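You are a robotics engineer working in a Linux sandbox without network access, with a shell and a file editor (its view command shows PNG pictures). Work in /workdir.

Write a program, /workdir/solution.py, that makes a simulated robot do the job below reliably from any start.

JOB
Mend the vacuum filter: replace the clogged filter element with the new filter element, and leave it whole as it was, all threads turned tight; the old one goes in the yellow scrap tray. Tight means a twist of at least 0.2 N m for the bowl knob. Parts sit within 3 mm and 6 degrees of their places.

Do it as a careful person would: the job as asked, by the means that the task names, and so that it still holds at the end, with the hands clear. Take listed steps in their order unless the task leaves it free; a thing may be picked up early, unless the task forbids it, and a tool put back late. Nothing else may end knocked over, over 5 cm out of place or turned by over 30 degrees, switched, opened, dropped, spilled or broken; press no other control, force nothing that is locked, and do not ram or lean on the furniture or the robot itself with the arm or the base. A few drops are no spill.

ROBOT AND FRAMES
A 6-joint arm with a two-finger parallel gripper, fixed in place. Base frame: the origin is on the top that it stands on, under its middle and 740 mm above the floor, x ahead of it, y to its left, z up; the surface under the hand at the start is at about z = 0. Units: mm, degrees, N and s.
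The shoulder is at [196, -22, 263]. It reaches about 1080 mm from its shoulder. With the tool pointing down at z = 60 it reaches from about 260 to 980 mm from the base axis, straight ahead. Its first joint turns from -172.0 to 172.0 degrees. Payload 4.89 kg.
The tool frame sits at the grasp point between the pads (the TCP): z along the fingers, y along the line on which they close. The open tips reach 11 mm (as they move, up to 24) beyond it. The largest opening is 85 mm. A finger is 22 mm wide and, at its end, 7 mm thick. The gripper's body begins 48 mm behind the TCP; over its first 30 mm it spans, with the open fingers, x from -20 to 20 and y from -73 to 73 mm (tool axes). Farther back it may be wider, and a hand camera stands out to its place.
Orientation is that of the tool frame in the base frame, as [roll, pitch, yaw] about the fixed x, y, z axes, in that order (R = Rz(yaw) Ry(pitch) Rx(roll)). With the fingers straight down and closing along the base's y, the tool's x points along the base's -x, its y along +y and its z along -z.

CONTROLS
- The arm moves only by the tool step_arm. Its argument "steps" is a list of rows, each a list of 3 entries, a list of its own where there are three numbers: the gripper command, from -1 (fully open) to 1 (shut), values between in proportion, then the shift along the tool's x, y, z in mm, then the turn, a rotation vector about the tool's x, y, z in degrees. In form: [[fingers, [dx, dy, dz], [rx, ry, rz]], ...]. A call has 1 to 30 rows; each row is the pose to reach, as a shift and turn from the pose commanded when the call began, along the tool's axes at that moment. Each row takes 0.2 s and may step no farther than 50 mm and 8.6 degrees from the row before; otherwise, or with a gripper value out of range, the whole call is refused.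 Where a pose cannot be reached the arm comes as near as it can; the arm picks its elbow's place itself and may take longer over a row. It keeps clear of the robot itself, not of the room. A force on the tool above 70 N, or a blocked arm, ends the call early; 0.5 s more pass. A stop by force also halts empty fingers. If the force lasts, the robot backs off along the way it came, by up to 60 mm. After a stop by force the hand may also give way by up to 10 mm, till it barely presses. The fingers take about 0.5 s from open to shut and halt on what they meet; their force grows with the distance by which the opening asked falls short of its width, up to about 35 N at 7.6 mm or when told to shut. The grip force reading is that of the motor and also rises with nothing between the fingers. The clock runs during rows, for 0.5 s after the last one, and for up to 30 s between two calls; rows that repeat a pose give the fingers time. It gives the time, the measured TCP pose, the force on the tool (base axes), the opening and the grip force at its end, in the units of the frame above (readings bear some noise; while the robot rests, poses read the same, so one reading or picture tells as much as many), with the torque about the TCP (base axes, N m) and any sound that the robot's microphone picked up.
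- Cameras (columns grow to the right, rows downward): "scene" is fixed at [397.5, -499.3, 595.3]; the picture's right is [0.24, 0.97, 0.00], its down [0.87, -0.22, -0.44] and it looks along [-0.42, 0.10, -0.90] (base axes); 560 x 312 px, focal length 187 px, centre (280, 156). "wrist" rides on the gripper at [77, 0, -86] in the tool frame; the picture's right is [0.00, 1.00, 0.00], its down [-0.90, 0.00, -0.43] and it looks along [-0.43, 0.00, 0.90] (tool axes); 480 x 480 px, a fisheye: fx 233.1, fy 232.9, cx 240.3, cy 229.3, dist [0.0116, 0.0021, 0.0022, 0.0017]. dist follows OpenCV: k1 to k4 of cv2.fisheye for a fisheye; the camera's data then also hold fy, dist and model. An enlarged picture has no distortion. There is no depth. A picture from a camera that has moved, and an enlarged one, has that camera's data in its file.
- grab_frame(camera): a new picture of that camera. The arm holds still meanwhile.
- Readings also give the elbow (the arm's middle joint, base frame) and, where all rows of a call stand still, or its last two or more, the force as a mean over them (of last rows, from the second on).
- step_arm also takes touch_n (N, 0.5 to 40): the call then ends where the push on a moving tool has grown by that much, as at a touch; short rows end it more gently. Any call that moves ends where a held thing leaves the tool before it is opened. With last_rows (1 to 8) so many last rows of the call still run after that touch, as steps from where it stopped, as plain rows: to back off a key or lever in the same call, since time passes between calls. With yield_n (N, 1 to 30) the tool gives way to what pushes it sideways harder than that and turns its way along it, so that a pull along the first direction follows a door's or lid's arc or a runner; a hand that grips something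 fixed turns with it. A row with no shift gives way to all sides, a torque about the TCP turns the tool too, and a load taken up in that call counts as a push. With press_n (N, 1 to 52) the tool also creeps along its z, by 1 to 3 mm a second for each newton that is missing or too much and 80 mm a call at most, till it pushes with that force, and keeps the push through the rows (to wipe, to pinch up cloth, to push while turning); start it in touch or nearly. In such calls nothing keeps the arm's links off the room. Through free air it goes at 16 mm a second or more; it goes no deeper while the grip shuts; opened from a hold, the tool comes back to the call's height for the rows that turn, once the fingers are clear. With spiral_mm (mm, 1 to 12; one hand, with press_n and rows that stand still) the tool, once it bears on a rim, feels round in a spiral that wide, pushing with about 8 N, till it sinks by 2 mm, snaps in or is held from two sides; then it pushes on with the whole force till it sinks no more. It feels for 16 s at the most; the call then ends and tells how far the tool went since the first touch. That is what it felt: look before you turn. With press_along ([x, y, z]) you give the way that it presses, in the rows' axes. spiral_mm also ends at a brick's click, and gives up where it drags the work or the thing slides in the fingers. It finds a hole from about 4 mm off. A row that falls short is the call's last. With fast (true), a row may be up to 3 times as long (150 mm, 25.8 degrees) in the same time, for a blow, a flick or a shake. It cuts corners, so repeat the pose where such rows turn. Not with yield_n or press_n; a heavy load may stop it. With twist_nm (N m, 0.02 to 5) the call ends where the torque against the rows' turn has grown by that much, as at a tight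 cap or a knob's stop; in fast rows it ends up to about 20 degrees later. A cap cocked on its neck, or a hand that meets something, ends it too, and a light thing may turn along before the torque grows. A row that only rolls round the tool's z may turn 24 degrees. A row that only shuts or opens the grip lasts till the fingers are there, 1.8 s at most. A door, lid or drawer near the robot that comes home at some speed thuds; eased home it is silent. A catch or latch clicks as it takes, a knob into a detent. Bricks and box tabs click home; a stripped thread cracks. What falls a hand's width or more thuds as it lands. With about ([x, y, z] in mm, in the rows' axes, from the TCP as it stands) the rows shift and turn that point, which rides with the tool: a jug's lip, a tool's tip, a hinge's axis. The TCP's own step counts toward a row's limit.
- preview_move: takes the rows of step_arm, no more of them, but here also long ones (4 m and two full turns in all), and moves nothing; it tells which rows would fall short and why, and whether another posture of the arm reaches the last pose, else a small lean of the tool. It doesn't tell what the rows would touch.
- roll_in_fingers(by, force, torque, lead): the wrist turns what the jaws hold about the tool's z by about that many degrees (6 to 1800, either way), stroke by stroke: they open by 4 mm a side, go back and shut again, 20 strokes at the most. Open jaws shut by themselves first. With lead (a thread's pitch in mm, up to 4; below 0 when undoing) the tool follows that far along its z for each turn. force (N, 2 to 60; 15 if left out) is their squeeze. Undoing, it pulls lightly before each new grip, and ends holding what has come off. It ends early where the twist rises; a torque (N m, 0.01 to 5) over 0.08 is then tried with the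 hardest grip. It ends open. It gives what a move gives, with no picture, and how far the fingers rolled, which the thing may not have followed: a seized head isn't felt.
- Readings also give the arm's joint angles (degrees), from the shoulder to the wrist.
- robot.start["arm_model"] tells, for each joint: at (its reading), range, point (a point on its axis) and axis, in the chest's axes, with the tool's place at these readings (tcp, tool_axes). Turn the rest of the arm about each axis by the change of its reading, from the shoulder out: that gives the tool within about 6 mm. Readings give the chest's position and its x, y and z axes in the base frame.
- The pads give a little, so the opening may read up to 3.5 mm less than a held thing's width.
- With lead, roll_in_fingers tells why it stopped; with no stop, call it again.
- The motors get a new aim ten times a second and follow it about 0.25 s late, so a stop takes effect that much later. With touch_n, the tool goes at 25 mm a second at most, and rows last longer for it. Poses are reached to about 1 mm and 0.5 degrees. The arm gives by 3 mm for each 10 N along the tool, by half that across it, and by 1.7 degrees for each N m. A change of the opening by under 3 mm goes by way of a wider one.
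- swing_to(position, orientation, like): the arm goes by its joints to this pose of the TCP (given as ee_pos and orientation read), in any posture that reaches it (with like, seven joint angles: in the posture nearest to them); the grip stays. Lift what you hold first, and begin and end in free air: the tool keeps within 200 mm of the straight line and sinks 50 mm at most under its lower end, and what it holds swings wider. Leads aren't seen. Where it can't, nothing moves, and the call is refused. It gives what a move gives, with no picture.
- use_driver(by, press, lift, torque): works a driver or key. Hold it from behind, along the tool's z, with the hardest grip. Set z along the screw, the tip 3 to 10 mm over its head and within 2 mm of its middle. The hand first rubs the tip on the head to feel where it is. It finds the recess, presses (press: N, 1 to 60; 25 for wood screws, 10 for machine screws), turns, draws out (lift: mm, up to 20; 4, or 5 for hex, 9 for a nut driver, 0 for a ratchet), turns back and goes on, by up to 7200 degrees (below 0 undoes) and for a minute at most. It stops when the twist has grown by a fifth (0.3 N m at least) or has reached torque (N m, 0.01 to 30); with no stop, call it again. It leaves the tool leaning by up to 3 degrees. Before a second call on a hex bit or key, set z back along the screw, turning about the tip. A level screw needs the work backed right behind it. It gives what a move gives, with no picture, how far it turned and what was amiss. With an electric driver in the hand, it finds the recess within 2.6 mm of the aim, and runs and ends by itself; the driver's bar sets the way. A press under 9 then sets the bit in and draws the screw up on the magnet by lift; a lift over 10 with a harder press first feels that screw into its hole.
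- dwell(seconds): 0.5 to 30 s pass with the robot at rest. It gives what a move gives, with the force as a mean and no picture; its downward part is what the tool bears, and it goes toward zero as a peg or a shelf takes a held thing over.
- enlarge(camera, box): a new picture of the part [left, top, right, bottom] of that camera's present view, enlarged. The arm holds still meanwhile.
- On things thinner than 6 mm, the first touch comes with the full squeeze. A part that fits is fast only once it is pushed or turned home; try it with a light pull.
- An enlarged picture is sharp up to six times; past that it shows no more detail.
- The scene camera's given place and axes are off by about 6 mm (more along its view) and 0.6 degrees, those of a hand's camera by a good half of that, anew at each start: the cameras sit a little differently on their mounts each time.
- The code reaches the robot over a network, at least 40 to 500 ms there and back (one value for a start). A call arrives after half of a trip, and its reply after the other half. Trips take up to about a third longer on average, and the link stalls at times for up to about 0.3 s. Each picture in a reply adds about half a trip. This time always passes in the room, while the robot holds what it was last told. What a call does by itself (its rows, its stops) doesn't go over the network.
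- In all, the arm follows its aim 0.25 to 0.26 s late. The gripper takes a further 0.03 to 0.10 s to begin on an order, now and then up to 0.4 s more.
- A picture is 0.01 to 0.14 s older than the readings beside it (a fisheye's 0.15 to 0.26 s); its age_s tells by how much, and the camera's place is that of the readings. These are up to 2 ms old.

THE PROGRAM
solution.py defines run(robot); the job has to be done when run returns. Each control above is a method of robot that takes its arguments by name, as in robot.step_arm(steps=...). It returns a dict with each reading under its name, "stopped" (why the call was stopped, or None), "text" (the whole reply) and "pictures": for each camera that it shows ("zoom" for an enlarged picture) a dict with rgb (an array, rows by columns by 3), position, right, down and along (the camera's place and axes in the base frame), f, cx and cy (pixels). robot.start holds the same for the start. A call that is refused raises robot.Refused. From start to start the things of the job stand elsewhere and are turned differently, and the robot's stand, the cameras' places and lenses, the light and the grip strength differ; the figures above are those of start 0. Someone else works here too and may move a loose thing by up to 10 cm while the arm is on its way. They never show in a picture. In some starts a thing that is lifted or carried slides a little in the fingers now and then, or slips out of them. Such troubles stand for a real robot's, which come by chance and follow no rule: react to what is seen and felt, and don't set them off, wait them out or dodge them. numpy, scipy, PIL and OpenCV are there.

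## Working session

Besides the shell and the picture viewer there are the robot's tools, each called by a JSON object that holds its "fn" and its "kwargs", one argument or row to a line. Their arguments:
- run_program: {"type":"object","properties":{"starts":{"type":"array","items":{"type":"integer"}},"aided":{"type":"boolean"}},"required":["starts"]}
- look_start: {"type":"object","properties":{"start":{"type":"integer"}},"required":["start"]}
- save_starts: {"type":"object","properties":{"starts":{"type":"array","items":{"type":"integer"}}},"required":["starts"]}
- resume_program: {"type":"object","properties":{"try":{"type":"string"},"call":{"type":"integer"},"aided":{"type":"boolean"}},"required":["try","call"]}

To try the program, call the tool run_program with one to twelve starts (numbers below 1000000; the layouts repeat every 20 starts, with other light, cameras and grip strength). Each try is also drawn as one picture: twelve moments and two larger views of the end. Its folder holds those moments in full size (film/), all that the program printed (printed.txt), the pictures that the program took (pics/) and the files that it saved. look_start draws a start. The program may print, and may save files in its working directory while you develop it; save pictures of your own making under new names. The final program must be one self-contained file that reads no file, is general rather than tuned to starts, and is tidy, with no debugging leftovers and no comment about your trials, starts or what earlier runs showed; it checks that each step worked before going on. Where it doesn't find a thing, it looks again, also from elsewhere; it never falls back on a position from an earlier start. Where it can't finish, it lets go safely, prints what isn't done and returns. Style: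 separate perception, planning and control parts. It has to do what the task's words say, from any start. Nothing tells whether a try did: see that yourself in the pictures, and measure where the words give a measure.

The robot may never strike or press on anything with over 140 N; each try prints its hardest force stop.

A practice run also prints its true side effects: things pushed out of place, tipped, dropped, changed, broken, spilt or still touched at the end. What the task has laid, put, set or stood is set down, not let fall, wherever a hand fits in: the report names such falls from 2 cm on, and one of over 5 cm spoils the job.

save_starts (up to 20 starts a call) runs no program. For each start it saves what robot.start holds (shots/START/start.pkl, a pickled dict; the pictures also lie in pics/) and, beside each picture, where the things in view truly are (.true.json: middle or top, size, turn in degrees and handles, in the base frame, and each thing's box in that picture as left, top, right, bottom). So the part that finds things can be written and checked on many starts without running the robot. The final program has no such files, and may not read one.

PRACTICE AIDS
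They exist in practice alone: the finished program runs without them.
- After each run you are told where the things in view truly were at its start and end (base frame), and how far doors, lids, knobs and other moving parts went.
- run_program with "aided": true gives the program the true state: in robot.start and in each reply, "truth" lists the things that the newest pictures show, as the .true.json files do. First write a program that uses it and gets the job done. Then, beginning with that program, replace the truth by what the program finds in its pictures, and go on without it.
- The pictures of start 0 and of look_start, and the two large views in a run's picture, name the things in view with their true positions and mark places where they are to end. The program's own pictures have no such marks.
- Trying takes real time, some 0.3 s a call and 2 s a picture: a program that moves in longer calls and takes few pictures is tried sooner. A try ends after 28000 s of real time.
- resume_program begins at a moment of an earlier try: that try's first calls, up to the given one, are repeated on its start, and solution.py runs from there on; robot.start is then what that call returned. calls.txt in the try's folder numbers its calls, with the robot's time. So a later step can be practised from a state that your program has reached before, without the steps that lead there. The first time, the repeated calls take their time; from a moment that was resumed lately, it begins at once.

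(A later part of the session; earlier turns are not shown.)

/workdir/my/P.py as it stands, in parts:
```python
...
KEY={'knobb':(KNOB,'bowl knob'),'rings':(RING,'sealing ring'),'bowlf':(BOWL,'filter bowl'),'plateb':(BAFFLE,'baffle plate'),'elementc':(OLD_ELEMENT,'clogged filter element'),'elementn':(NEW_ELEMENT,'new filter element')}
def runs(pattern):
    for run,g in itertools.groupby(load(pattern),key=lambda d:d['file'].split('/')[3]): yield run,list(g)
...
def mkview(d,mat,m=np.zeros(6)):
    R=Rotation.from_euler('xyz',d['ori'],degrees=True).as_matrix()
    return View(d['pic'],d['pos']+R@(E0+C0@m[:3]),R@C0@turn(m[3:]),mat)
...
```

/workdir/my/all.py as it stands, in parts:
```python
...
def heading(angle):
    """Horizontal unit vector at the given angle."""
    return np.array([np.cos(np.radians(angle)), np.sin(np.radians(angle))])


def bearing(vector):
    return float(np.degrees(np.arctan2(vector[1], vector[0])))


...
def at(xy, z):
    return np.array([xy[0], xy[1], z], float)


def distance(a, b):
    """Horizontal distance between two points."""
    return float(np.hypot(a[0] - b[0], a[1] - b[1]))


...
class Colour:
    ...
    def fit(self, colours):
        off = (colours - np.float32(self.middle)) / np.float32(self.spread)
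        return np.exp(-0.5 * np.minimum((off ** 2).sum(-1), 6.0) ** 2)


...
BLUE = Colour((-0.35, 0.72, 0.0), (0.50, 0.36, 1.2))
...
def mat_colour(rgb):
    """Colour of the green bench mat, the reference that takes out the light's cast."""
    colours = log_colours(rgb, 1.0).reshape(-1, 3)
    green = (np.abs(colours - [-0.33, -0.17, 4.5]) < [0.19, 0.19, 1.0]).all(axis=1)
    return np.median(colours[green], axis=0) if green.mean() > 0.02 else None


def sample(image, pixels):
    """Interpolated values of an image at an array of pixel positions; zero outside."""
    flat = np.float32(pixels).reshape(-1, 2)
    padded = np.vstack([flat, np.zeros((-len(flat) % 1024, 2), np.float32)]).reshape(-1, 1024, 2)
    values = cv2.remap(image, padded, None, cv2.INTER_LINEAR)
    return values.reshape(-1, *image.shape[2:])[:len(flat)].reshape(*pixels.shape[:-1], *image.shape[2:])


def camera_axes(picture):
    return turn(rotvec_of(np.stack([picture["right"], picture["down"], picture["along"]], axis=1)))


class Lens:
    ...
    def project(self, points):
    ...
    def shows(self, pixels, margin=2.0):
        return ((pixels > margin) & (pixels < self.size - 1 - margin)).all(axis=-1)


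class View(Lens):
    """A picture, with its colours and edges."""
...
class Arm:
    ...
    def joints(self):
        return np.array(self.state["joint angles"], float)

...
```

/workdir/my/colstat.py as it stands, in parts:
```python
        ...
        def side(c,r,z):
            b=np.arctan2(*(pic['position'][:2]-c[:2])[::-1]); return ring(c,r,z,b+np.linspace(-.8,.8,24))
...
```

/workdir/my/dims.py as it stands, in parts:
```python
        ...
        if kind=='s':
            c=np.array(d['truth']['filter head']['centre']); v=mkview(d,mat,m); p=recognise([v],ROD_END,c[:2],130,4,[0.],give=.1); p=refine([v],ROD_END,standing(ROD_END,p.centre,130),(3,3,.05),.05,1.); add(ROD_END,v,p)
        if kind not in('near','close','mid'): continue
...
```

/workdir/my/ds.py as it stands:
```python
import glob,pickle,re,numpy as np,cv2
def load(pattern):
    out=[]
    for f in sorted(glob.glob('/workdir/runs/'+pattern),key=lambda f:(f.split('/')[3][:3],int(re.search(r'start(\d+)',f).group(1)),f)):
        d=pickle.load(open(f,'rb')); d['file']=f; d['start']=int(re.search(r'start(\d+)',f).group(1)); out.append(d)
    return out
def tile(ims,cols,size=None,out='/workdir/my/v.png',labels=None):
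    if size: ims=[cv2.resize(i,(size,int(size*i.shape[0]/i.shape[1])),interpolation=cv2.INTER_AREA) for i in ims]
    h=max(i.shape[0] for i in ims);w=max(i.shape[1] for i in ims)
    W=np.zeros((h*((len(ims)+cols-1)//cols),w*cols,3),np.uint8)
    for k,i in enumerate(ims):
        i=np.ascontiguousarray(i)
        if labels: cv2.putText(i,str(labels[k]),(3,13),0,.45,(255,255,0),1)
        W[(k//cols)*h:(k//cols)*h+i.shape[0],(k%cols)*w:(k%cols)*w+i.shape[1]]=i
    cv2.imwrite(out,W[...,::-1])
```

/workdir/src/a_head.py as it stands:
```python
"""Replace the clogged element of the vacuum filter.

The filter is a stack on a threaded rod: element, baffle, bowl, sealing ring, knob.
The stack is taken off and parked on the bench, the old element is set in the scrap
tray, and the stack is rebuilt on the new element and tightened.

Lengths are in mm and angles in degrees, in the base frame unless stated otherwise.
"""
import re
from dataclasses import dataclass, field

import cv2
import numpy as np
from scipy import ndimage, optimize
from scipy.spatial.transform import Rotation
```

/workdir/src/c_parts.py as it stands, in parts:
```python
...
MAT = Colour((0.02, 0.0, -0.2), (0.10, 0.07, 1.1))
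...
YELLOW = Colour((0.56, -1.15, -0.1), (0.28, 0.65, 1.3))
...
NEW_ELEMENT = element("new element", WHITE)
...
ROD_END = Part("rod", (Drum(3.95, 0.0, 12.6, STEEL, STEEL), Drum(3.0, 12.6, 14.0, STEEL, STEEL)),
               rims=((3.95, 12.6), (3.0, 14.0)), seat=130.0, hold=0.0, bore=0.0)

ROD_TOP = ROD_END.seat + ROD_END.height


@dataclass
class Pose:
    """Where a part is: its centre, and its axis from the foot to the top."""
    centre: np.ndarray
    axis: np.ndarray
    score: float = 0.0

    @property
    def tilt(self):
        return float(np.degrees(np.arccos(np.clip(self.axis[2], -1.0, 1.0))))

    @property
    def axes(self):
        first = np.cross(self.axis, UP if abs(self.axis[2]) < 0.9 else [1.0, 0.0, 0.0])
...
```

View /workdir/my/v.png

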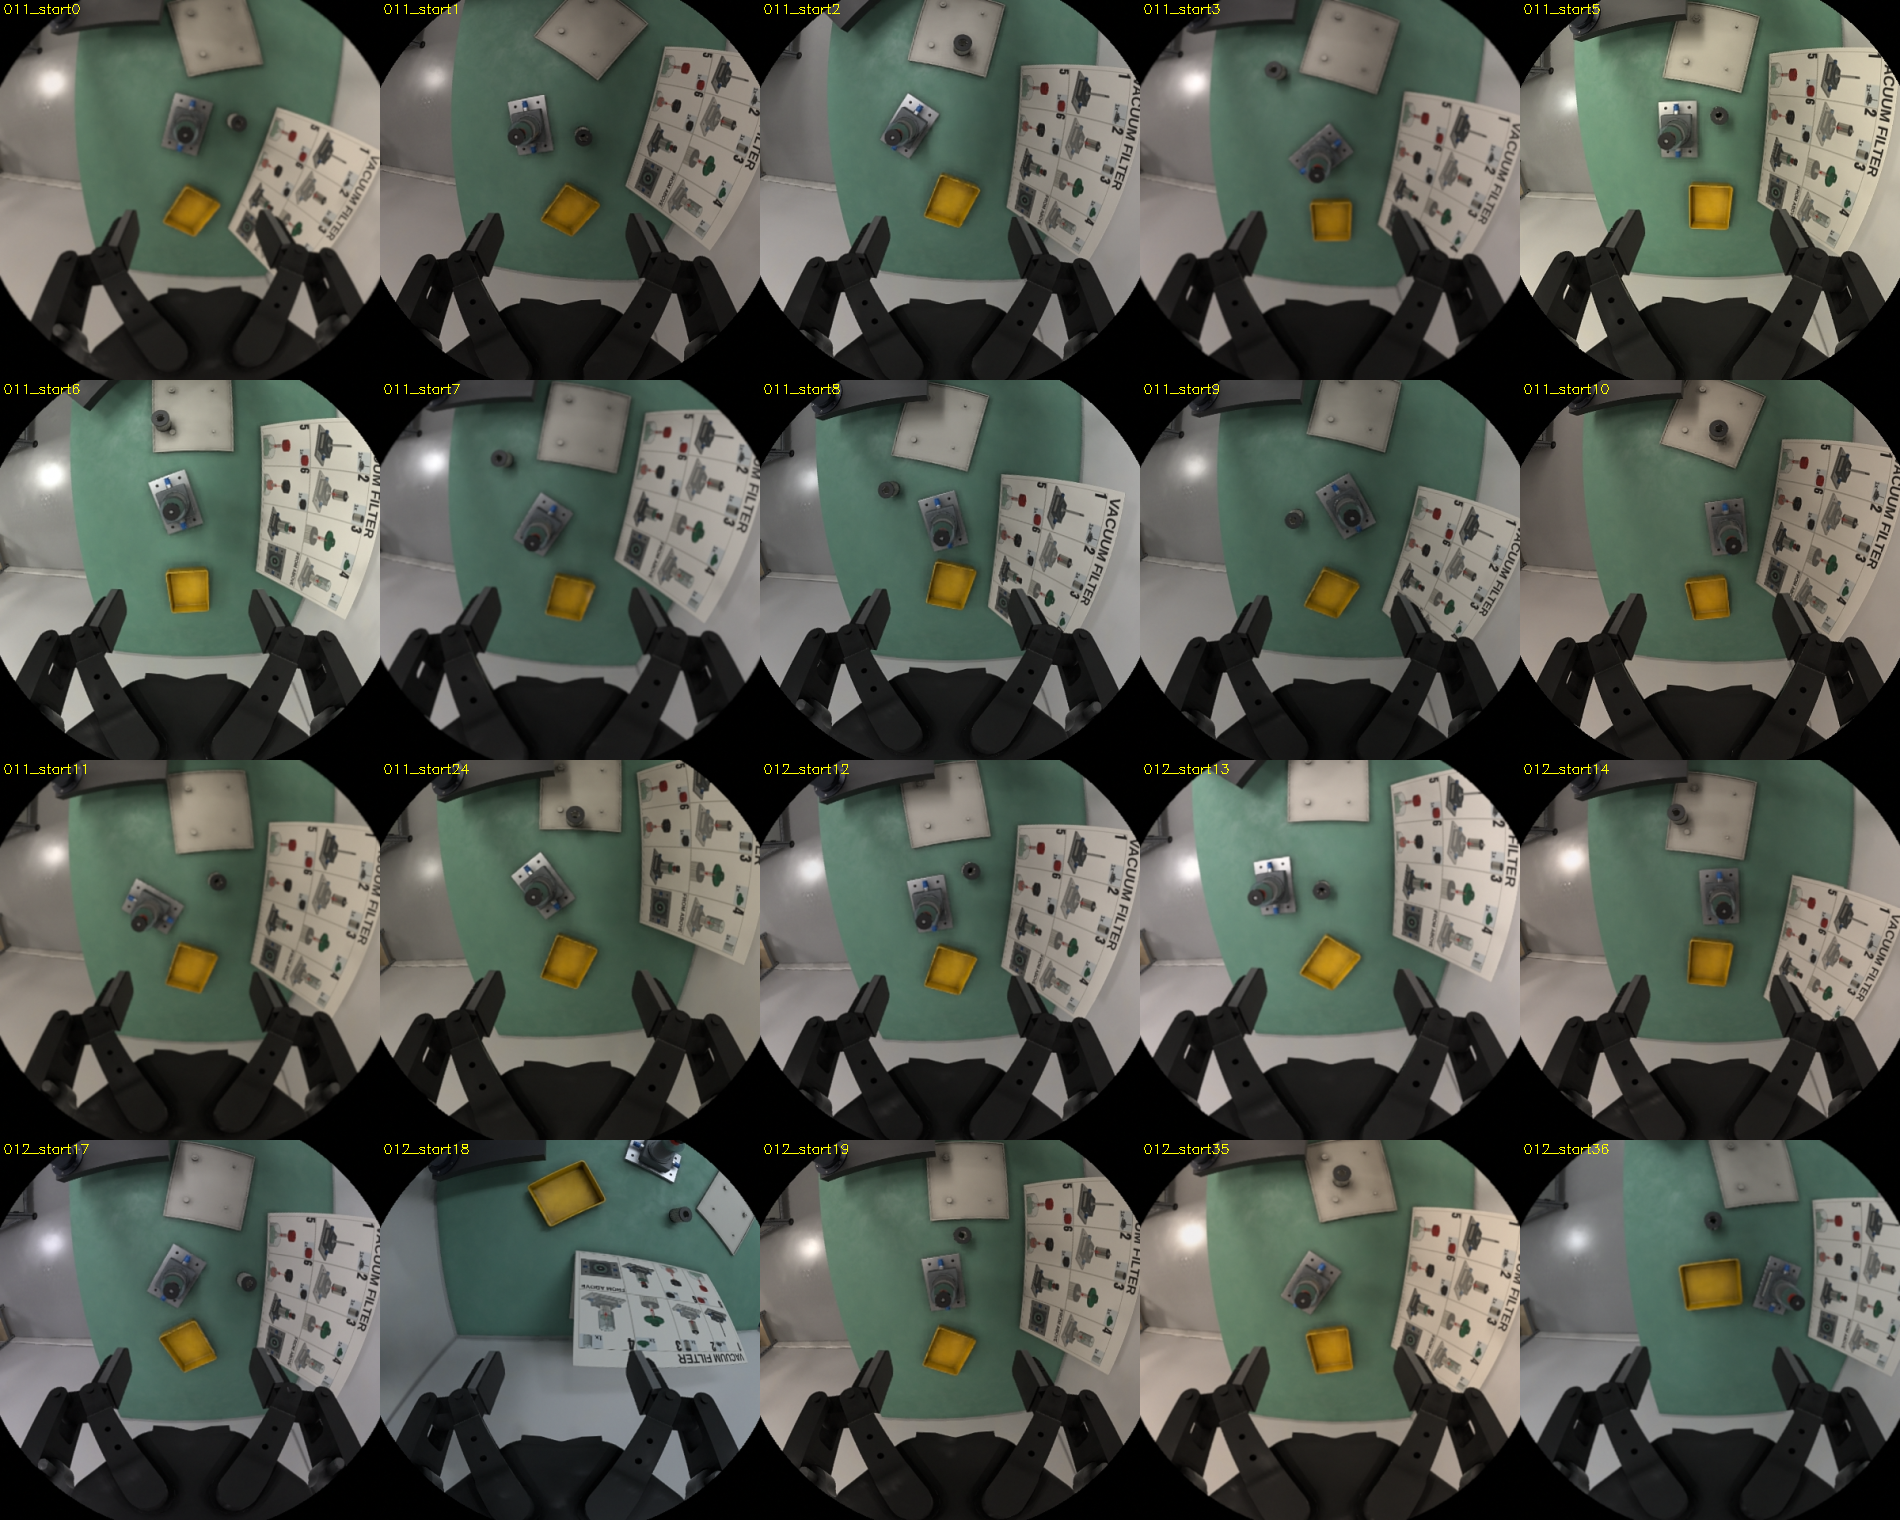

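```bash
cd /workdir/my; cat > t.py <<'E'
from P import *
import pickle,json
for s in range(20):
    st=pickle.load(open(f'/workdir/shots/{s}/start.pkl','rb')); p=st['pictures']['scene']
    hit=np.array(p['position'])-np.array(p['along'])*p['position'][2]/p['along'][2]
    T={t['name']:t for f in glob.glob(f'/workdir/shots/{s}/pics/*.true.json')+glob.glob(f'/workdir/shots/{s}/*.true.json') for t in (lambda j:j if isinstance(j,list) else j.get('things',j))(json.load(open(f)))}
    f=T.get('filter head',{}).get('centre')
    print(s,hit[:2].round(),f,np.round(st['ee_pos']),st['joint angles'][:2])
ims=[]
for run,g in runs('01[12]_start*/d*survey[2].pkl'):
    d=g[0]; v=mkview(d,mat_colour(d['pic']['rgb'])); t=d['truth']['filter head']
    a=np.arange(-100,100,1.); X,Y=np.meshgrid(a,a); c=np.array(t['centre'][:2])
    P=c+X[...,None]*heading(t['yaw'])+Y[...,None]*heading(t['yaw']+90)
    px=v.project(np.dstack([P,np.full(X.shape,25.)]))
    im=sample(v.rgb,px); b=BLUE.fit(sample(v.colours,px))
    ims.append(np.vstack([im,np.repeat((b*255).astype(np.uint8)[...,None],3,2)]))
tile(ims,10,160)
print(t)
E
python3 t.py
```

```text
0 [ 117. -430.] [234.0, -453.0, 72.0] [  95. -613.  330.] [-99.3, 16.4]
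1 [1039.  339.] [523.0, 103.0, 72.0] [ 600. -217.  294.] [-35.1, 13.6]
2 [ 268. -503.] [436.0, -278.0, 72.0] [ 148. -552.  377.] [-94.9, 7.6]
3 [ 181. -442.] [245.0, -531.0, 72.0] [ 515. -325.  317.] [-49.4, 9.6]
4 [ 299. -719.] [98.0, -476.0, 72.0] [ 172. -581.  356.] [-92.1, 12.6]
5 [ -69. -718.] [116.0, -480.0, 72.0] [ -73. -772.  357.] [-109.6, 41.3]
6 [340. -60.] [470.0, -244.0, 72.0] [502. -36. 338.] [-22.2, -7.5]
7 [ 202. -691.] [196.0, -518.0, 72.0] [ 114. -511.  388.] [-99.1, 1.1]
8 [1604. -265.] [185.0, -517.0, 72.0] [ 206. -584.  302.] [-88.8, 15.9]
9 [ 262. -369.] [275.0, -456.0, 72.0] [ 337. -483.  360.] [-74.1, 7.7]
10 [ 404. -432.] [272.0, -526.0, 72.0] [ 406. -322.  356.] [-59.4, -3.9]
11 [ 396. -963.] [111.0, -525.0, 72.0] [-158. -354.  393.] [77.2, -91.8]
12 [ -57. -553.] [111.0, -525.0, 72.0] [ 170. -401.  352.] [-93.4, -12.1]
13 [ 734. -112.] [360.0, -372.0, 72.0] [511. -15. 354.] [-19.1, -6.9]
14 [ 251. -408.] [231.0, -496.0, 72.0] [ 213. -494.  379.] [-87.8, 1.8]
15 [ 206. -393.] [163.0, -521.0, 72.0] [ 419. -246.  317.] [-52.3, -7.7]
16 [414. 601.] [214.0, 594.0, 72.0] [426. 321. 319.] [25.3, -0.4]
17 [ 172. -352.] [153.0, -503.0, 72.0] [ 492. -377.  292.] [-54.6, 12.6]
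18 [46. 49.] [428.0, -149.0, 72.0] [540. 210. 310.] [8.8, 5.2]
19 [-604.  149.] [149.0, -531.0, 72.0] [-164. -352.  393.] [76.2, -91.8]
{'name': 'filter head', 'centre': [214.0, 594.0, 72.0], 'size': [150.0, 100.0, 144.0], 'yaw': 30.0, 'tilt': 0, 'foot_top_z': [0.0, 144.0]}
```

View /workdir/my/v.png

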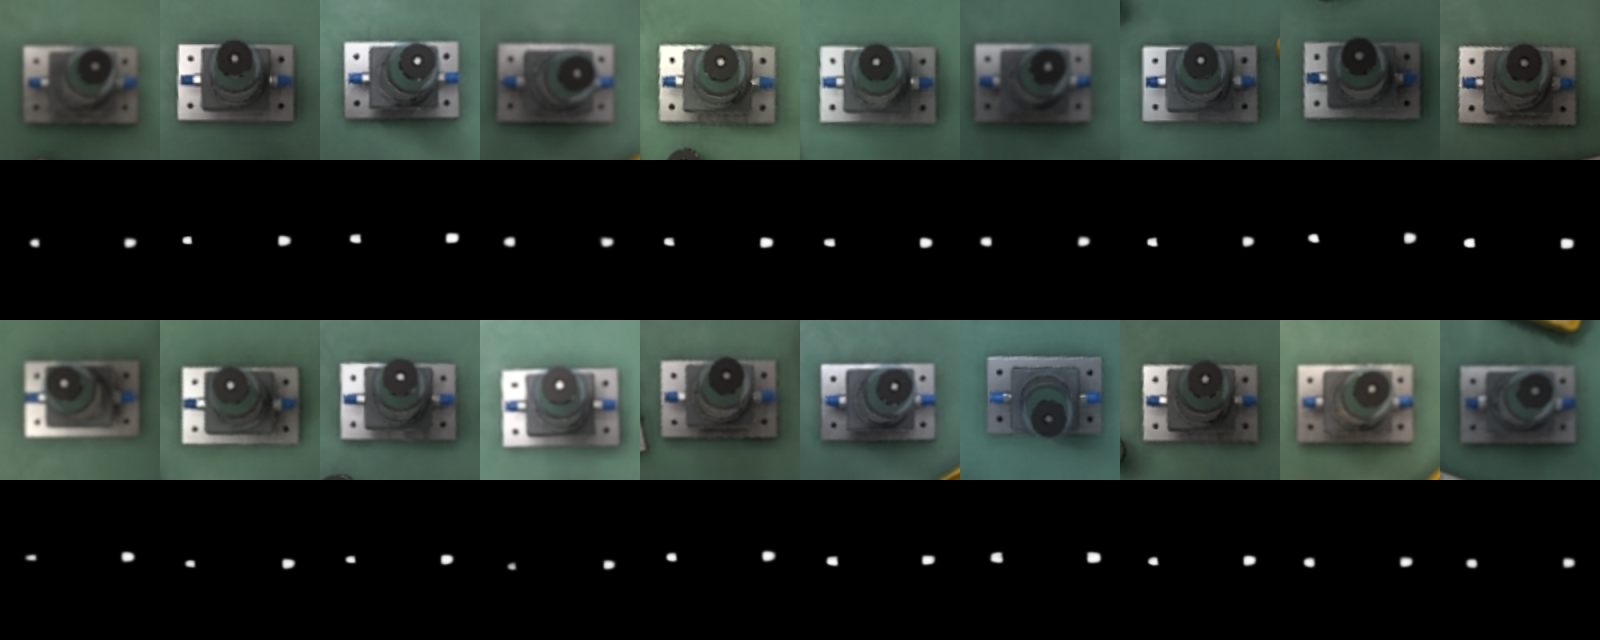

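```bash
cd /workdir; git init -q . 2>/dev/null; mv src/e_arm.py src/g_arm.py; cat > src/e_find.py <<'E'


# ======================================================================================
# Perception: finding things in wide pictures
# ======================================================================================

CELL = 3.0
GRID = np.stack(np.meshgrid(np.arange(-300.0, 960.0, CELL), np.arange(-960.0, 960.0, CELL), indexing="ij"), -1)


def colours_at(view, points):
    """Colours that a view shows at the points, and whether it shows them at all."""
    pixels = view.project(points)
    return sample(view.colours, pixels), view.shows(pixels)


def colours_on_level(view, z):
    return colours_at(view, np.dstack([GRID, np.full(GRID.shape[:2], z)]))


def over_mat(view, points):
    """Which points the view sees bare mat behind; nothing can stand in those places."""
    colours, shown = colours_at(view, points)
    return shown & (MAT.fit(colours) > 0.3)


def on_mat(view, xy, radius):
    """Share of a circle round xy that shows bare mat."""
    return over_mat(view, np.array([at(xy + radius * heading(angle), 0.0) for angle in range(0, 360, 10)])).mean()


def patches(view, colour, z, least):
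    """Bench positions of the connected patches of a colour that cover at least an area."""
    colours, shown = colours_on_level(view, z)
    labels, _ = ndimage.label(shown & (colour.fit(colours) > 0.3))
    areas = np.bincount(labels.ravel()) * CELL ** 2
    return [GRID[labels == label] for label in np.argsort(-areas)[:40] if label and areas[label] >= least]


def find_tray(view, tolerance=22.0):
    """The yellow tray, by the outline of its rim."""
    for patch in patches(view, YELLOW, TRAY_HEIGHT - 3.0, 0.4 * np.prod(TRAY_SIZE)):
        centre, size, angle = cv2.minAreaRect(np.float32(patch))
        if np.abs(np.sort(size)[::-1] - TRAY_SIZE).max() < tolerance and on_mat(view, centre, 125.0) > 0.2:
            return Footprint(np.array(centre), angle + (0.0 if size[0] > size[1] else 90.0))
    return None


def find_head(view):
    """The filter head, by its two blue hose fittings."""
    spots = [patch.mean(axis=0) for patch in patches(view, BLUE, 25.0, 25.0)]
    pairs = [Footprint((one + two) / 2.0, bearing(one - two)) for one, two in combinations(spots, 2)
             if abs(distance(one, two) - FITTING_SPAN) < 12.0]
    pairs = [pair for pair in pairs if on_mat(view, pair.xy, 105.0) > 0.35 > on_mat(view, pair.xy, 45.0)]
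    return max(pairs, key=lambda pair: on_mat(view, pair.xy, 105.0), default=None)


def candidates(view, part, count):
    """Places where a blob of the part's colours and size stands out, best first."""
    colours, shown = colours_on_level(view, min(part.height, 2.0 * part.radius) * 0.7)
    palette = {colour for drum in part.drums for colour in (drum.side, drum.face)}
    match = np.max([colour.fit(colours) for colour in palette], axis=0) * shown
    match = np.float32(match * (1.0 - 0.8 * MAT.fit(colours)) + 0.5 * ~shown)
    size = max(part.radius, 0.4 * part.height) / CELL
    inner, outer = (cv2.GaussianBlur(match, (0, 0), share * size) for share in (0.6, 1.5))
    contrast = (inner - outer) * ndimage.binary_erosion(shown, iterations=3)
    peaks = (contrast == ndimage.maximum_filter(contrast, int(2.0 * size) + 3)) & (contrast > 0.04)
    return sorted(zip(contrast[peaks], GRID[peaks]), key=lambda found: -found[0])[:count]
E
python3 - <<'E'
import re
p='/workdir/src/a_head.py'; s=open(p).read()
s=s.replace("import re\nfrom dataclasses import dataclass, field\n","from dataclasses import dataclass\nfrom itertools import combinations, product\n"); open(p,'w').write(s)
p='/workdir/src/c_parts.py'; s=open(p).read()
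s=s.replace('''ROD_TOP = ROD_END.seat + ROD_END.height
''','''ROD_TOP = ROD_END.seat + ROD_END.height
FITTING_SPAN = 120.0
TRAY_SIZE = np.array([150.0, 120.0])
TRAY_HEIGHT = 35.0
TRAY_FLOOR = 4.0


@dataclass
class Footprint:
    """Middle of a thing on the bench, and the direction of its long side."""
    xy: np.ndarray
    yaw: float

    def point(self, along, across):
        return self.xy + along * heading(self.yaw) + across * heading(self.yaw + 90.0)
''')
open(p,'w').write(s)
E
cd my; cat > t.py <<'E'
from P import *
import pickle,json
t0=time.time()
for s in range(40):
    st=pickle.load(open(f'/workdir/shots/{s}/start.pkl','rb')); out=[]
    T={t['name']:t for f in glob.glob(f'/workdir/shots/{s}/pics/*.true.json')+glob.glob(f'/workdir/shots/{s}/*.true.json') for t in (lambda j:j if isinstance(j,list) else j.get('things',j))(json.load(open(f)))}
    for c in('scene','wrist'):
        p=st['pictures'][c]; m=mat_colour(p['rgb'])
        if m is None: out.append('nomat'); continue
        v=View(p,p['position'],camera_axes(p),m); t=find_tray(v,60); h=find_head(v)
        out.append((t and round(distance(t.xy,T['yellow scrap tray']['top'])), h and round(distance(h.xy,T['filter head']['centre']))))
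    print(s,*out,end=' | ')
print(time.time()-t0)
for run,g in runs('01[12]_start*/d*survey*.pkl'):
    out=[]
    for d in g:
        v=mkview(d,mat_colour(d['pic']['rgb'])); T=d['truth']; t=find_tray(v); h=find_head(v)
        tt=T['yellow scrap tray']; c=candidates(v,NEW_ELEMENT,12); e=T.get('new filter element')
        rank=[i for i,(s,xy) in enumerate(c) if e and distance(xy,e['centre'])<25]
        out.append((t and round(distance(t.xy,tt['top'])), h and round(distance(h.xy,T['filter head']['centre'])), rank[0] if rank else None, round(distance(c[rank[0]][1],e['centre'])) if rank else None))
    print(run,*out)
print(tt)
E
python3 t.py
```

```text
0 (9, 6) (9, 3) | 1 (4, 5) (17, 3) | 2 (6, 6) (16, None) | 3 (16, 14) (5, None) | 4 (8, 6) (3, 7) | 5 (9, None) (3, 5) | 6 (20, 10) (8, 4) | 7 (8, None) (10, 5) | 8 (18, None) (1, 2) | 9 (43, None) (4, 2) | 10 (2, 1) (8, None) | 11 (47, None) (40, None) | 12 (7, 11) (3, None) | 13 (7, 4) (7, 9) | 14 (8, 11) (4, 2) | 15 (12, None) (17, None) | 16 (6, 10) (5, 5) | 17 (8, 5) (None, None) | 18 (13, 15) (None, 10) | 19 (18, None) (11, None) | 20 (10, 13) (12, 4) | 21 (17, 16) (2, 3) | 22 (13, 4) (8, 3) | 23 (5, 3) (3, 4) | 24 (16, None) (38, None) | 25 (10, 8) (8, 4) | 26 (8, 12) (29, 10) | 27 (6, 2) (2, 2) | 28 (11, None) (12, 7) | 29 (22, None) (6, 4) | 30 (2, 4) (10, 5) | 31 (11, 9) (6, 4) | 32 (25, None) (2, 5) | 33 (7, 9) (7, 2) | 34 (6, 9) (8, None) | 35 (11, None) (13, None) | 36 (13, None) (11, None) | 37 (5, 7) (8, None) | 38 (6, 4) (6, 4) | 39 (10, None) (5, 7) | 14.951393604278564
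011_start0 (6, 3, 0, 4) (None, None, 0, 4) (4, 4, 0, 6) (8, 4, 0, 2)
011_start1 (4, 4, 0, 3) (None, 6, 0, 8) (4, 5, 0, 4) (8, 6, 0, 7)
011_start2 (3, 7, None, None) (6, None, None, None) (3, 5, None, None) (2, 4, None, None)
011_start3 (7, 2, 0, 7) (None, None, 0, 8) (6, 3, 0, 9) (2, 4, 0, 11)
011_start5 (1, 3, 0, 4) (3, 5, 1, 3) (5, 4, 0, 6) (2, 3, 0, 4)
011_start6 (7, 3, None, None) (8, 4, None, None) (7, 5, None, None) (3, 5, None, None)
011_start7 (9, None, 0, 14) (None, None, 0, 17) (7, 7, 0, 12) (10, 8, 0, 9)
011_start8 (5, 1, 0, 0) (10, 2, 0, 4) (4, 2, 0, 0) (2, 1, 0, 0)
011_start9 (3, 4, 0, 3) (12, 4, 0, 6) (2, 3, 0, 8) (3, 3, 0, 1)
011_start10 (9, None, None, None) (None, None, None, None) (5, 4, None, None) (6, 5, None, None)
011_start11 (7, 5, 0, 6) (21, 7, 0, 5) (4, 4, 0, 6) (6, 4, 0, 6)
011_start24 (3, 6, None, None) (8, 6, None, None) (5, 4, None, None) (6, 5, None, None)
012_start12 (1, 4, 0, 2) (10, 4, 0, 5) (2, 2, 0, 1) (3, 3, 0, 4)
012_start13 (5, 6, 0, 4) (10, 7, 0, 4) (7, 7, 0, 12) (9, 6, 0, 1)
012_start14 (2, 5, None, None) (3, None, None, None) (4, 5, None, None) (5, 4, None, None)
012_start17 (4, 2, 0, 5) (8, None, 0, 2) (3, 0, 0, 2) (3, 1, 0, 8)
012_start18 (7, 7, 0, 6) (8, 6, 0, 2) (5, 7, 0, 4) (9, 7, 0, 10)
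012_start19 (6, 2, 4, 5) (None, 2, 2, 1) (3, 2, 6, 4) (1, 2, 1, 1)
012_start35 (10, 6, None, None) (None, None, None, None) (6, 4, None, None) (6, 7, None, None)
012_start36 (4, 2, 0, 3) (6, 2, 0, 1) (7, 3, 0, 4) (3, 5, 0, 10)
{'name': 'yellow scrap tray', 'top': [338.0, 459.0, 4.0], 'size': [134.0, 104.0], 'yaw': -38.0}
```

```bash
cd /workdir; python3 - <<'E'
p='/workdir/src/e_find.py'; s=open(p).read()
i=s.index("def candidates")
s=s[:i]+'''def candidates(view, part):
    """Places where a blob of one of the part's colours and of its size stands out."""
    colours, shown = colours_on_level(view, min(part.height, 2.0 * part.radius) * 0.7)
    not_mat = 1.0 - 0.8 * MAT.fit(colours)
    size = max(part.radius, 0.4 * part.height) / CELL
    contrast = np.zeros(shown.shape)
    for colour in {colour for drum in part.drums for colour in (drum.side, drum.face)}:
        match = np.float32(np.where(shown, colour.fit(colours) * not_mat, 0.5))
        inner, outer = (cv2.GaussianBlur(match, (0, 0), share * size) for share in (0.6, 1.5))
        contrast = np.maximum(contrast, (inner - outer) * ndimage.binary_erosion(shown, iterations=3))
    peaks = (contrast == ndimage.maximum_filter(contrast, int(2.0 * size) + 3)) & (contrast > 0.04)
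    return sorted(zip(contrast[peaks], GRID[peaks]), key=lambda found: -found[0])
'''
open(p,'w').write(s)
E
cd my; cat > t.py <<'E'
from P import *
for run,g in runs('01[12]_start*/d*survey[02].pkl'):
    out=[]
    for d in g:
        v=mkview(d,mat_colour(d['pic']['rgb'])); T=d['truth']
        c=candidates(v,NEW_ELEMENT); e=T.get('new filter element')
        rank=[i for i,(s,xy) in enumerate(c) if e and distance(xy,e['centre'])<25]
        out.append((rank[0], round(c[rank[0]][0],2), round(distance(c[rank[0]][1],e['centre']))) if rank else None)
    print(run[9:],*out,end=' | ')
print()
ims=[];lab=[]
for run,g in runs('014_start*/d*far_*.pkl'):
    for d in g:
        part,name=KEY[d['tag'].split('_')[1]]
        v=mkview(d,mat_colour(d['pic']['rgb'])); e=d['truth'][name]
        c=candidates(v,part)
        rank=[i for i,(s,xy) in enumerate(c) if e and distance(xy,e['centre'])<25]
        print(run,d['tag'],'tilt',e['tilt'],'z',e['foot_top_z'][0],'h',d['pos'][2],len(c),(rank[0], round(c[rank[0]][0],2), round(distance(c[rank[0]][1],e['centre']))) if rank else None, 'best other',[round(s,2) for i,(s,xy) in enumerate(c[:3]) if i not in rank])
        im=v.rgb.copy()
        for i,(s,xy) in enumerate(c[:8]):
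            u,w=v.project(at(xy,15)); cv2.putText(im,str(i),(int(u),int(w)),0,.5,(255,0,0),1)
        ims.append(im); lab.append(d['tag'])
tile(ims[:12],4,400,labels=lab)
E
python3 t.py
```

```text
0 (0, np.float64(0.51), 7) (0, np.float64(0.49), 6) | 1 (0, np.float64(0.51), 4) (0, np.float64(0.48), 6) | 2 (0, np.float64(0.51), 2) (0, np.float64(0.49), 8) | 3 (0, np.float64(0.45), 7) (0, np.float64(0.42), 2) | 5 (2, np.float64(0.43), 1) (1, np.float64(0.44), 6) | 6 (0, np.float64(0.44), 8) (2, np.float64(0.4), 16) | 7 (0, np.float64(0.46), 17) (0, np.float64(0.45), 9) | 8 (0, np.float64(0.51), 3) (0, np.float64(0.49), 7) | 9 (0, np.float64(0.49), 6) (0, np.float64(0.5), 10) | 10 (0, np.float64(0.51), 11) (1, np.float64(0.42), 20) | 11 (0, np.float64(0.49), 6) (0, np.float64(0.5), 3) | 24 (0, np.float64(0.48), 7) (0, np.float64(0.46), 12) | 12 (0, np.float64(0.46), 2) (0, np.float64(0.49), 4) | 13 (0, np.float64(0.5), 1) (0, np.float64(0.48), 9) | 14 (1, np.float64(0.44), 3) (1, np.float64(0.4), 17) | 17 (0, np.float64(0.51), 6) (0, np.float64(0.51), 2) | 18 (0, np.float64(0.45), 7) (0, np.float64(0.51), 6) | 19 (3, np.float64(0.41), 3) (0, np.float64(0.43), 3) | 35 (0, np.float64(0.47), 13) (0, np.float64(0.46), 23) | 36 (0, np.float64(0.46), 6) (2, np.float64(0.42), 4) | 
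014_start1 far_knobb tilt 180 z 0.0 h 329.3 120 (3, np.float64(0.36), 5) best other [np.float64(0.45), np.float64(0.4), np.float64(0.39)]
014_start1 far_knobb tilt 180 z 0.0 h 329.8 109 (10, np.float64(0.33), 5) best other [np.float64(0.55), np.float64(0.51), np.float64(0.5)]
014_start1 far_knobb tilt 90 z -6.0 h 331.2 63 (28, np.float64(0.24), 8) best other [np.float64(0.57), np.float64(0.55), np.float64(0.52)]
014_start1 far_rings tilt 0 z 0.0 h 328.0 6 (0, np.float64(0.54), 5) best other [np.float64(0.26), np.float64(0.24)]
014_start1 far_rings tilt 180 z 0.0 h 329.5 7 (2, np.float64(0.53), 4) best other [np.float64(0.55), np.float64(0.53)]
014_start1 far_bowlf tilt 0 z 0.0 h 330.4 27 (0, np.float64(0.34), 12) best other [np.float64(0.2), np.float64(0.16)]
014_start1 far_bowlf tilt 90 z -11.0 h 327.8 35 (0, np.float64(0.46), 13) best other [np.float64(0.16), np.float64(0.15)]
014_start1 far_bowlf tilt 100 z -6.0 h 329.1 20 (0, np.float64(0.48), 7) best other [np.float64(0.14), np.float64(0.13)]
014_start1 far_plateb tilt 0 z -740.0 h 330.8 0 None best other []
014_start1 far_elementc tilt 90 z -8.0 h 330.5 69 (0, np.float64(0.56), 8) best other [np.float64(0.52), np.float64(0.45)]
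014_start1 far_elementc tilt 90 z -6.0 h 330.1 36 (0, np.float64(0.54), 10) best other [np.float64(0.52), np.float64(0.45)]
014_start1 far_elementc tilt 90 z -3.0 h 331.6 35 (0, np.float64(0.55), 6) best other [np.float64(0.52), np.float64(0.47)]
014_start1 far_elementn tilt 0 z 0.0 h 330.1 82 (0, np.float64(0.52), 16) best other [np.float64(0.45), np.float64(0.43)]
014_start1 far_elementn tilt 90 z -3.0 h 328.8 85 (0, np.float64(0.57), 6) best other [np.float64(0.45), np.float64(0.42)]
014_start1 far_elementn tilt 90 z -5.0 h 327.9 87 (0, np.float64(0.56), 4) best other [np.float64(0.45), np.float64(0.42)]
014_start5 far_knobb tilt 180 z 0.0 h 331.0 73 (9, np.float64(0.36), 2) best other [np.float64(0.53), np.float64(0.52), np.float64(0.52)]
014_start5 far_knobb tilt 0 z 0.0 h 329.8 67 (2, np.float64(0.41), 2) best other [np.float64(0.47), np.float64(0.42)]
014_start5 far_rings tilt 0 z 0.0 h 330.6 8 (2, np.float64(0.52), 4) best other [np.float64(0.56), np.float64(0.56)]
014_start5 far_bowlf tilt 90 z -9.0 h 327.3 28 (0, np.float64(0.54), 7) best other [np.float64(0.18), np.float64(0.18)]
014_start5 far_bowlf tilt 90 z -4.0 h 328.0 28 (0, np.float64(0.52), 7) best other [np.float64(0.18), np.float64(0.17)]
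014_start5 far_plateb tilt 0 z 0.0 h 329.9 2 (0, np.float64(0.5), 4) best other [np.float64(0.41)]
014_start5 far_elementc tilt 90 z -8.0 h 329.0 31 (0, np.float64(0.55), 5) best other [np.float64(0.46), np.float64(0.38)]
014_start5 far_elementc tilt 90 z -5.0 h 329.9 35 (0, np.float64(0.57), 4) best other [np.float64(0.5), np.float64(0.45)]
014_start5 far_elementc tilt 90 z -4.0 h 329.5 36 (0, np.float64(0.57), 4) best other [np.float64(0.5), np.float64(0.45)]
014_start5 far_elementn tilt 0 z 0.0 h 332.4 61 (0, np.float64(0.52), 5) best other [np.float64(0.45), np.float64(0.45)]
014_start5 far_elementn tilt 0 z 0.0 h 328.2 86 (0, np.float64(0.49), 14) best other [np.float64(0.45), np.float64(0.45)]
014_start5 far_elementn tilt 90 z -7.0 h 328.7 85 (0, np.float64(0.53), 5) best other [np.float64(0.46), np.float64(0.44)]
014_start6 far_knobb tilt 180 z 0.0 h 329.2 71 (9, np.float64(0.36), 4) best other [np.float64(0.53), np.float64(0.51), np.float64(0.44)]
014_start6 far_knobb tilt 0 z 0.0 h 329.5 84 (0, np.float64(0.5), 4) best other [np.float64(0.44), np.float64(0.4)]
014_start6 far_knobb tilt 0 z 0.0 h 328.5 65 (2, np.float64(0.5), 4) best other [np.float64(0.53), np.float64(0.51)]
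014_start6 far_rings tilt 0 z 0.0 h 329.5 8 (2, np.float64(0.54), 3) best other [np.float64(0.57), np.float64(0.56)]
014_start6 far_rings tilt 0 z 0.0 h 329.5 4 (1, np.float64(0.54), 4) best other [np.float64(0.54), np.float64(0.19)]
014_start6 far_rings tilt 180 z -740.0 h 331.1 7 None best other [np.float64(0.57), np.float64(0.56), np.float64(0.24)]
014_start6 far_bowlf tilt 0 z 0.0 h 330.3 25 (0, np.float64(0.44), 14) best other [np.float64(0.16), np.float64(0.16)]
014_start6 far_bowlf tilt 90 z -3.0 h 330.2 20 (0, np.float64(0.56), 11) best other [np.float64(0.16), np.float64(0.15)]
014_start6 far_bowlf tilt 90 z -11.0 h 328.6 21 (0, np.float64(0.52), 12) best other [np.float64(0.17), np.float64(0.17)]
014_start6 far_plateb tilt 0 z 0.0 h 328.4 1 (0, np.float64(0.48), 7) best other []
014_start6 far_plateb tilt 180 z 0.0 h 331.9 2 (0, np.float64(0.45), 7) best other [np.float64(0.33)]
014_start6 far_plateb tilt 156 z -8.0 h 329.8 2 (0, np.float64(0.55), 3) best other [np.float64(0.32)]
014_start6 far_elementc tilt 90 z -1.0 h 330.4 38 (0, np.float64(0.56), 5) best other [np.float64(0.44), np.float64(0.41)]
014_start6 far_elementc tilt 90 z -7.0 h 330.9 54 (0, np.float64(0.55), 1) best other [np.float64(0.42), np.float64(0.39)]
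014_start6 far_elementc tilt 90 z -7.0 h 328.8 41 (0, np.float64(0.57), 3) best other [np.float64(0.44), np.float64(0.42)]
014_start6 far_elementn tilt 0 z 0.0 h 330.2 84 (0, np.float64(0.51), 8) best other [np.float64(0.44), np.float64(0.42)]
014_start6 far_elementn tilt 90 z -6.0 h 329.9 80 (0, np.float64(0.46), 5) best other [np.float64(0.39), np.float64(0.39)]
014_start6 far_elementn tilt 90 z -5.0 h 330.9 64 (0, np.float64(0.45), 7) best other [np.float64(0.42), np.float64(0.41)]
014_start9 far_knobb tilt 180 z 0.0 h 329.9 80 None best other [np.float64(0.49), np.float64(0.46), np.float64(0.45)]
014_start9 far_knobb tilt 180 z 0.0 h 328.2 67 (21, np.float64(0.29), 1) best other [np.float64(0.52), np.float64(0.51), np.float64(0.49)]
014_start9 far_rings tilt 0 z 0.0 h 329.1 6 (1, np.float64(0.53), 2) best other [np.float64(0.54), np.float64(0.45)]
014_start9 far_rings tilt 180 z 0.0 h 330.3 5 (2, np.float64(0.54), 2) best other [np.float64(0.56), np.float64(0.56)]
014_start9 far_rings tilt 180 z 0.0 h 328.8 6 (1, np.float64(0.53), 4) best other [np.float64(0.54), np.float64(0.45)]
014_start9 far_bowlf tilt 0 z 0.0 h 330.4 25 (0, np.float64(0.53), 12) best other [np.float64(0.16), np.float64(0.14)]
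014_start9 far_bowlf tilt 90 z -10.0 h 329.3 24 (0, np.float64(0.55), 3) best other [np.float64(0.16), np.float64(0.13)]
014_start9 far_bowlf tilt 90 z -3.0 h 329.9 29 (0, np.float64(0.53), 10) best other [np.float64(0.19), np.float64(0.14)]
014_start9 far_plateb tilt 0 z 0.0 h 330.0 1 (0, np.float64(0.52), 5) best other []
014_start9 far_plateb tilt 180 z 0.0 h 331.4 1 (0, np.float64(0.54), 3) best other []
014_start9 far_plateb tilt 19 z -3.0 h 329.6 1 (0, np.float64(0.45), 2) best other []
014_start9 far_elementc tilt 0 z 40.0 h 331.1 68 None best other [np.float64(0.45), np.float64(0.41), np.float64(0.4)]
014_start9 far_elementn tilt 0 z 0.0 h 328.4 61 (0, np.float64(0.49), 9) best other [np.float64(0.41), np.float64(0.4)]
014_start9 far_elementn tilt 90 z -7.0 h 328.9 95 (0, np.float64(0.56), 2) best other [np.float64(0.42), np.float64(0.41)]
014_start9 far_elementn tilt 90 z -7.0 h 329.8 88 (0, np.float64(0.55), 0) best other [np.float64(0.41), np.float64(0.41)]
```

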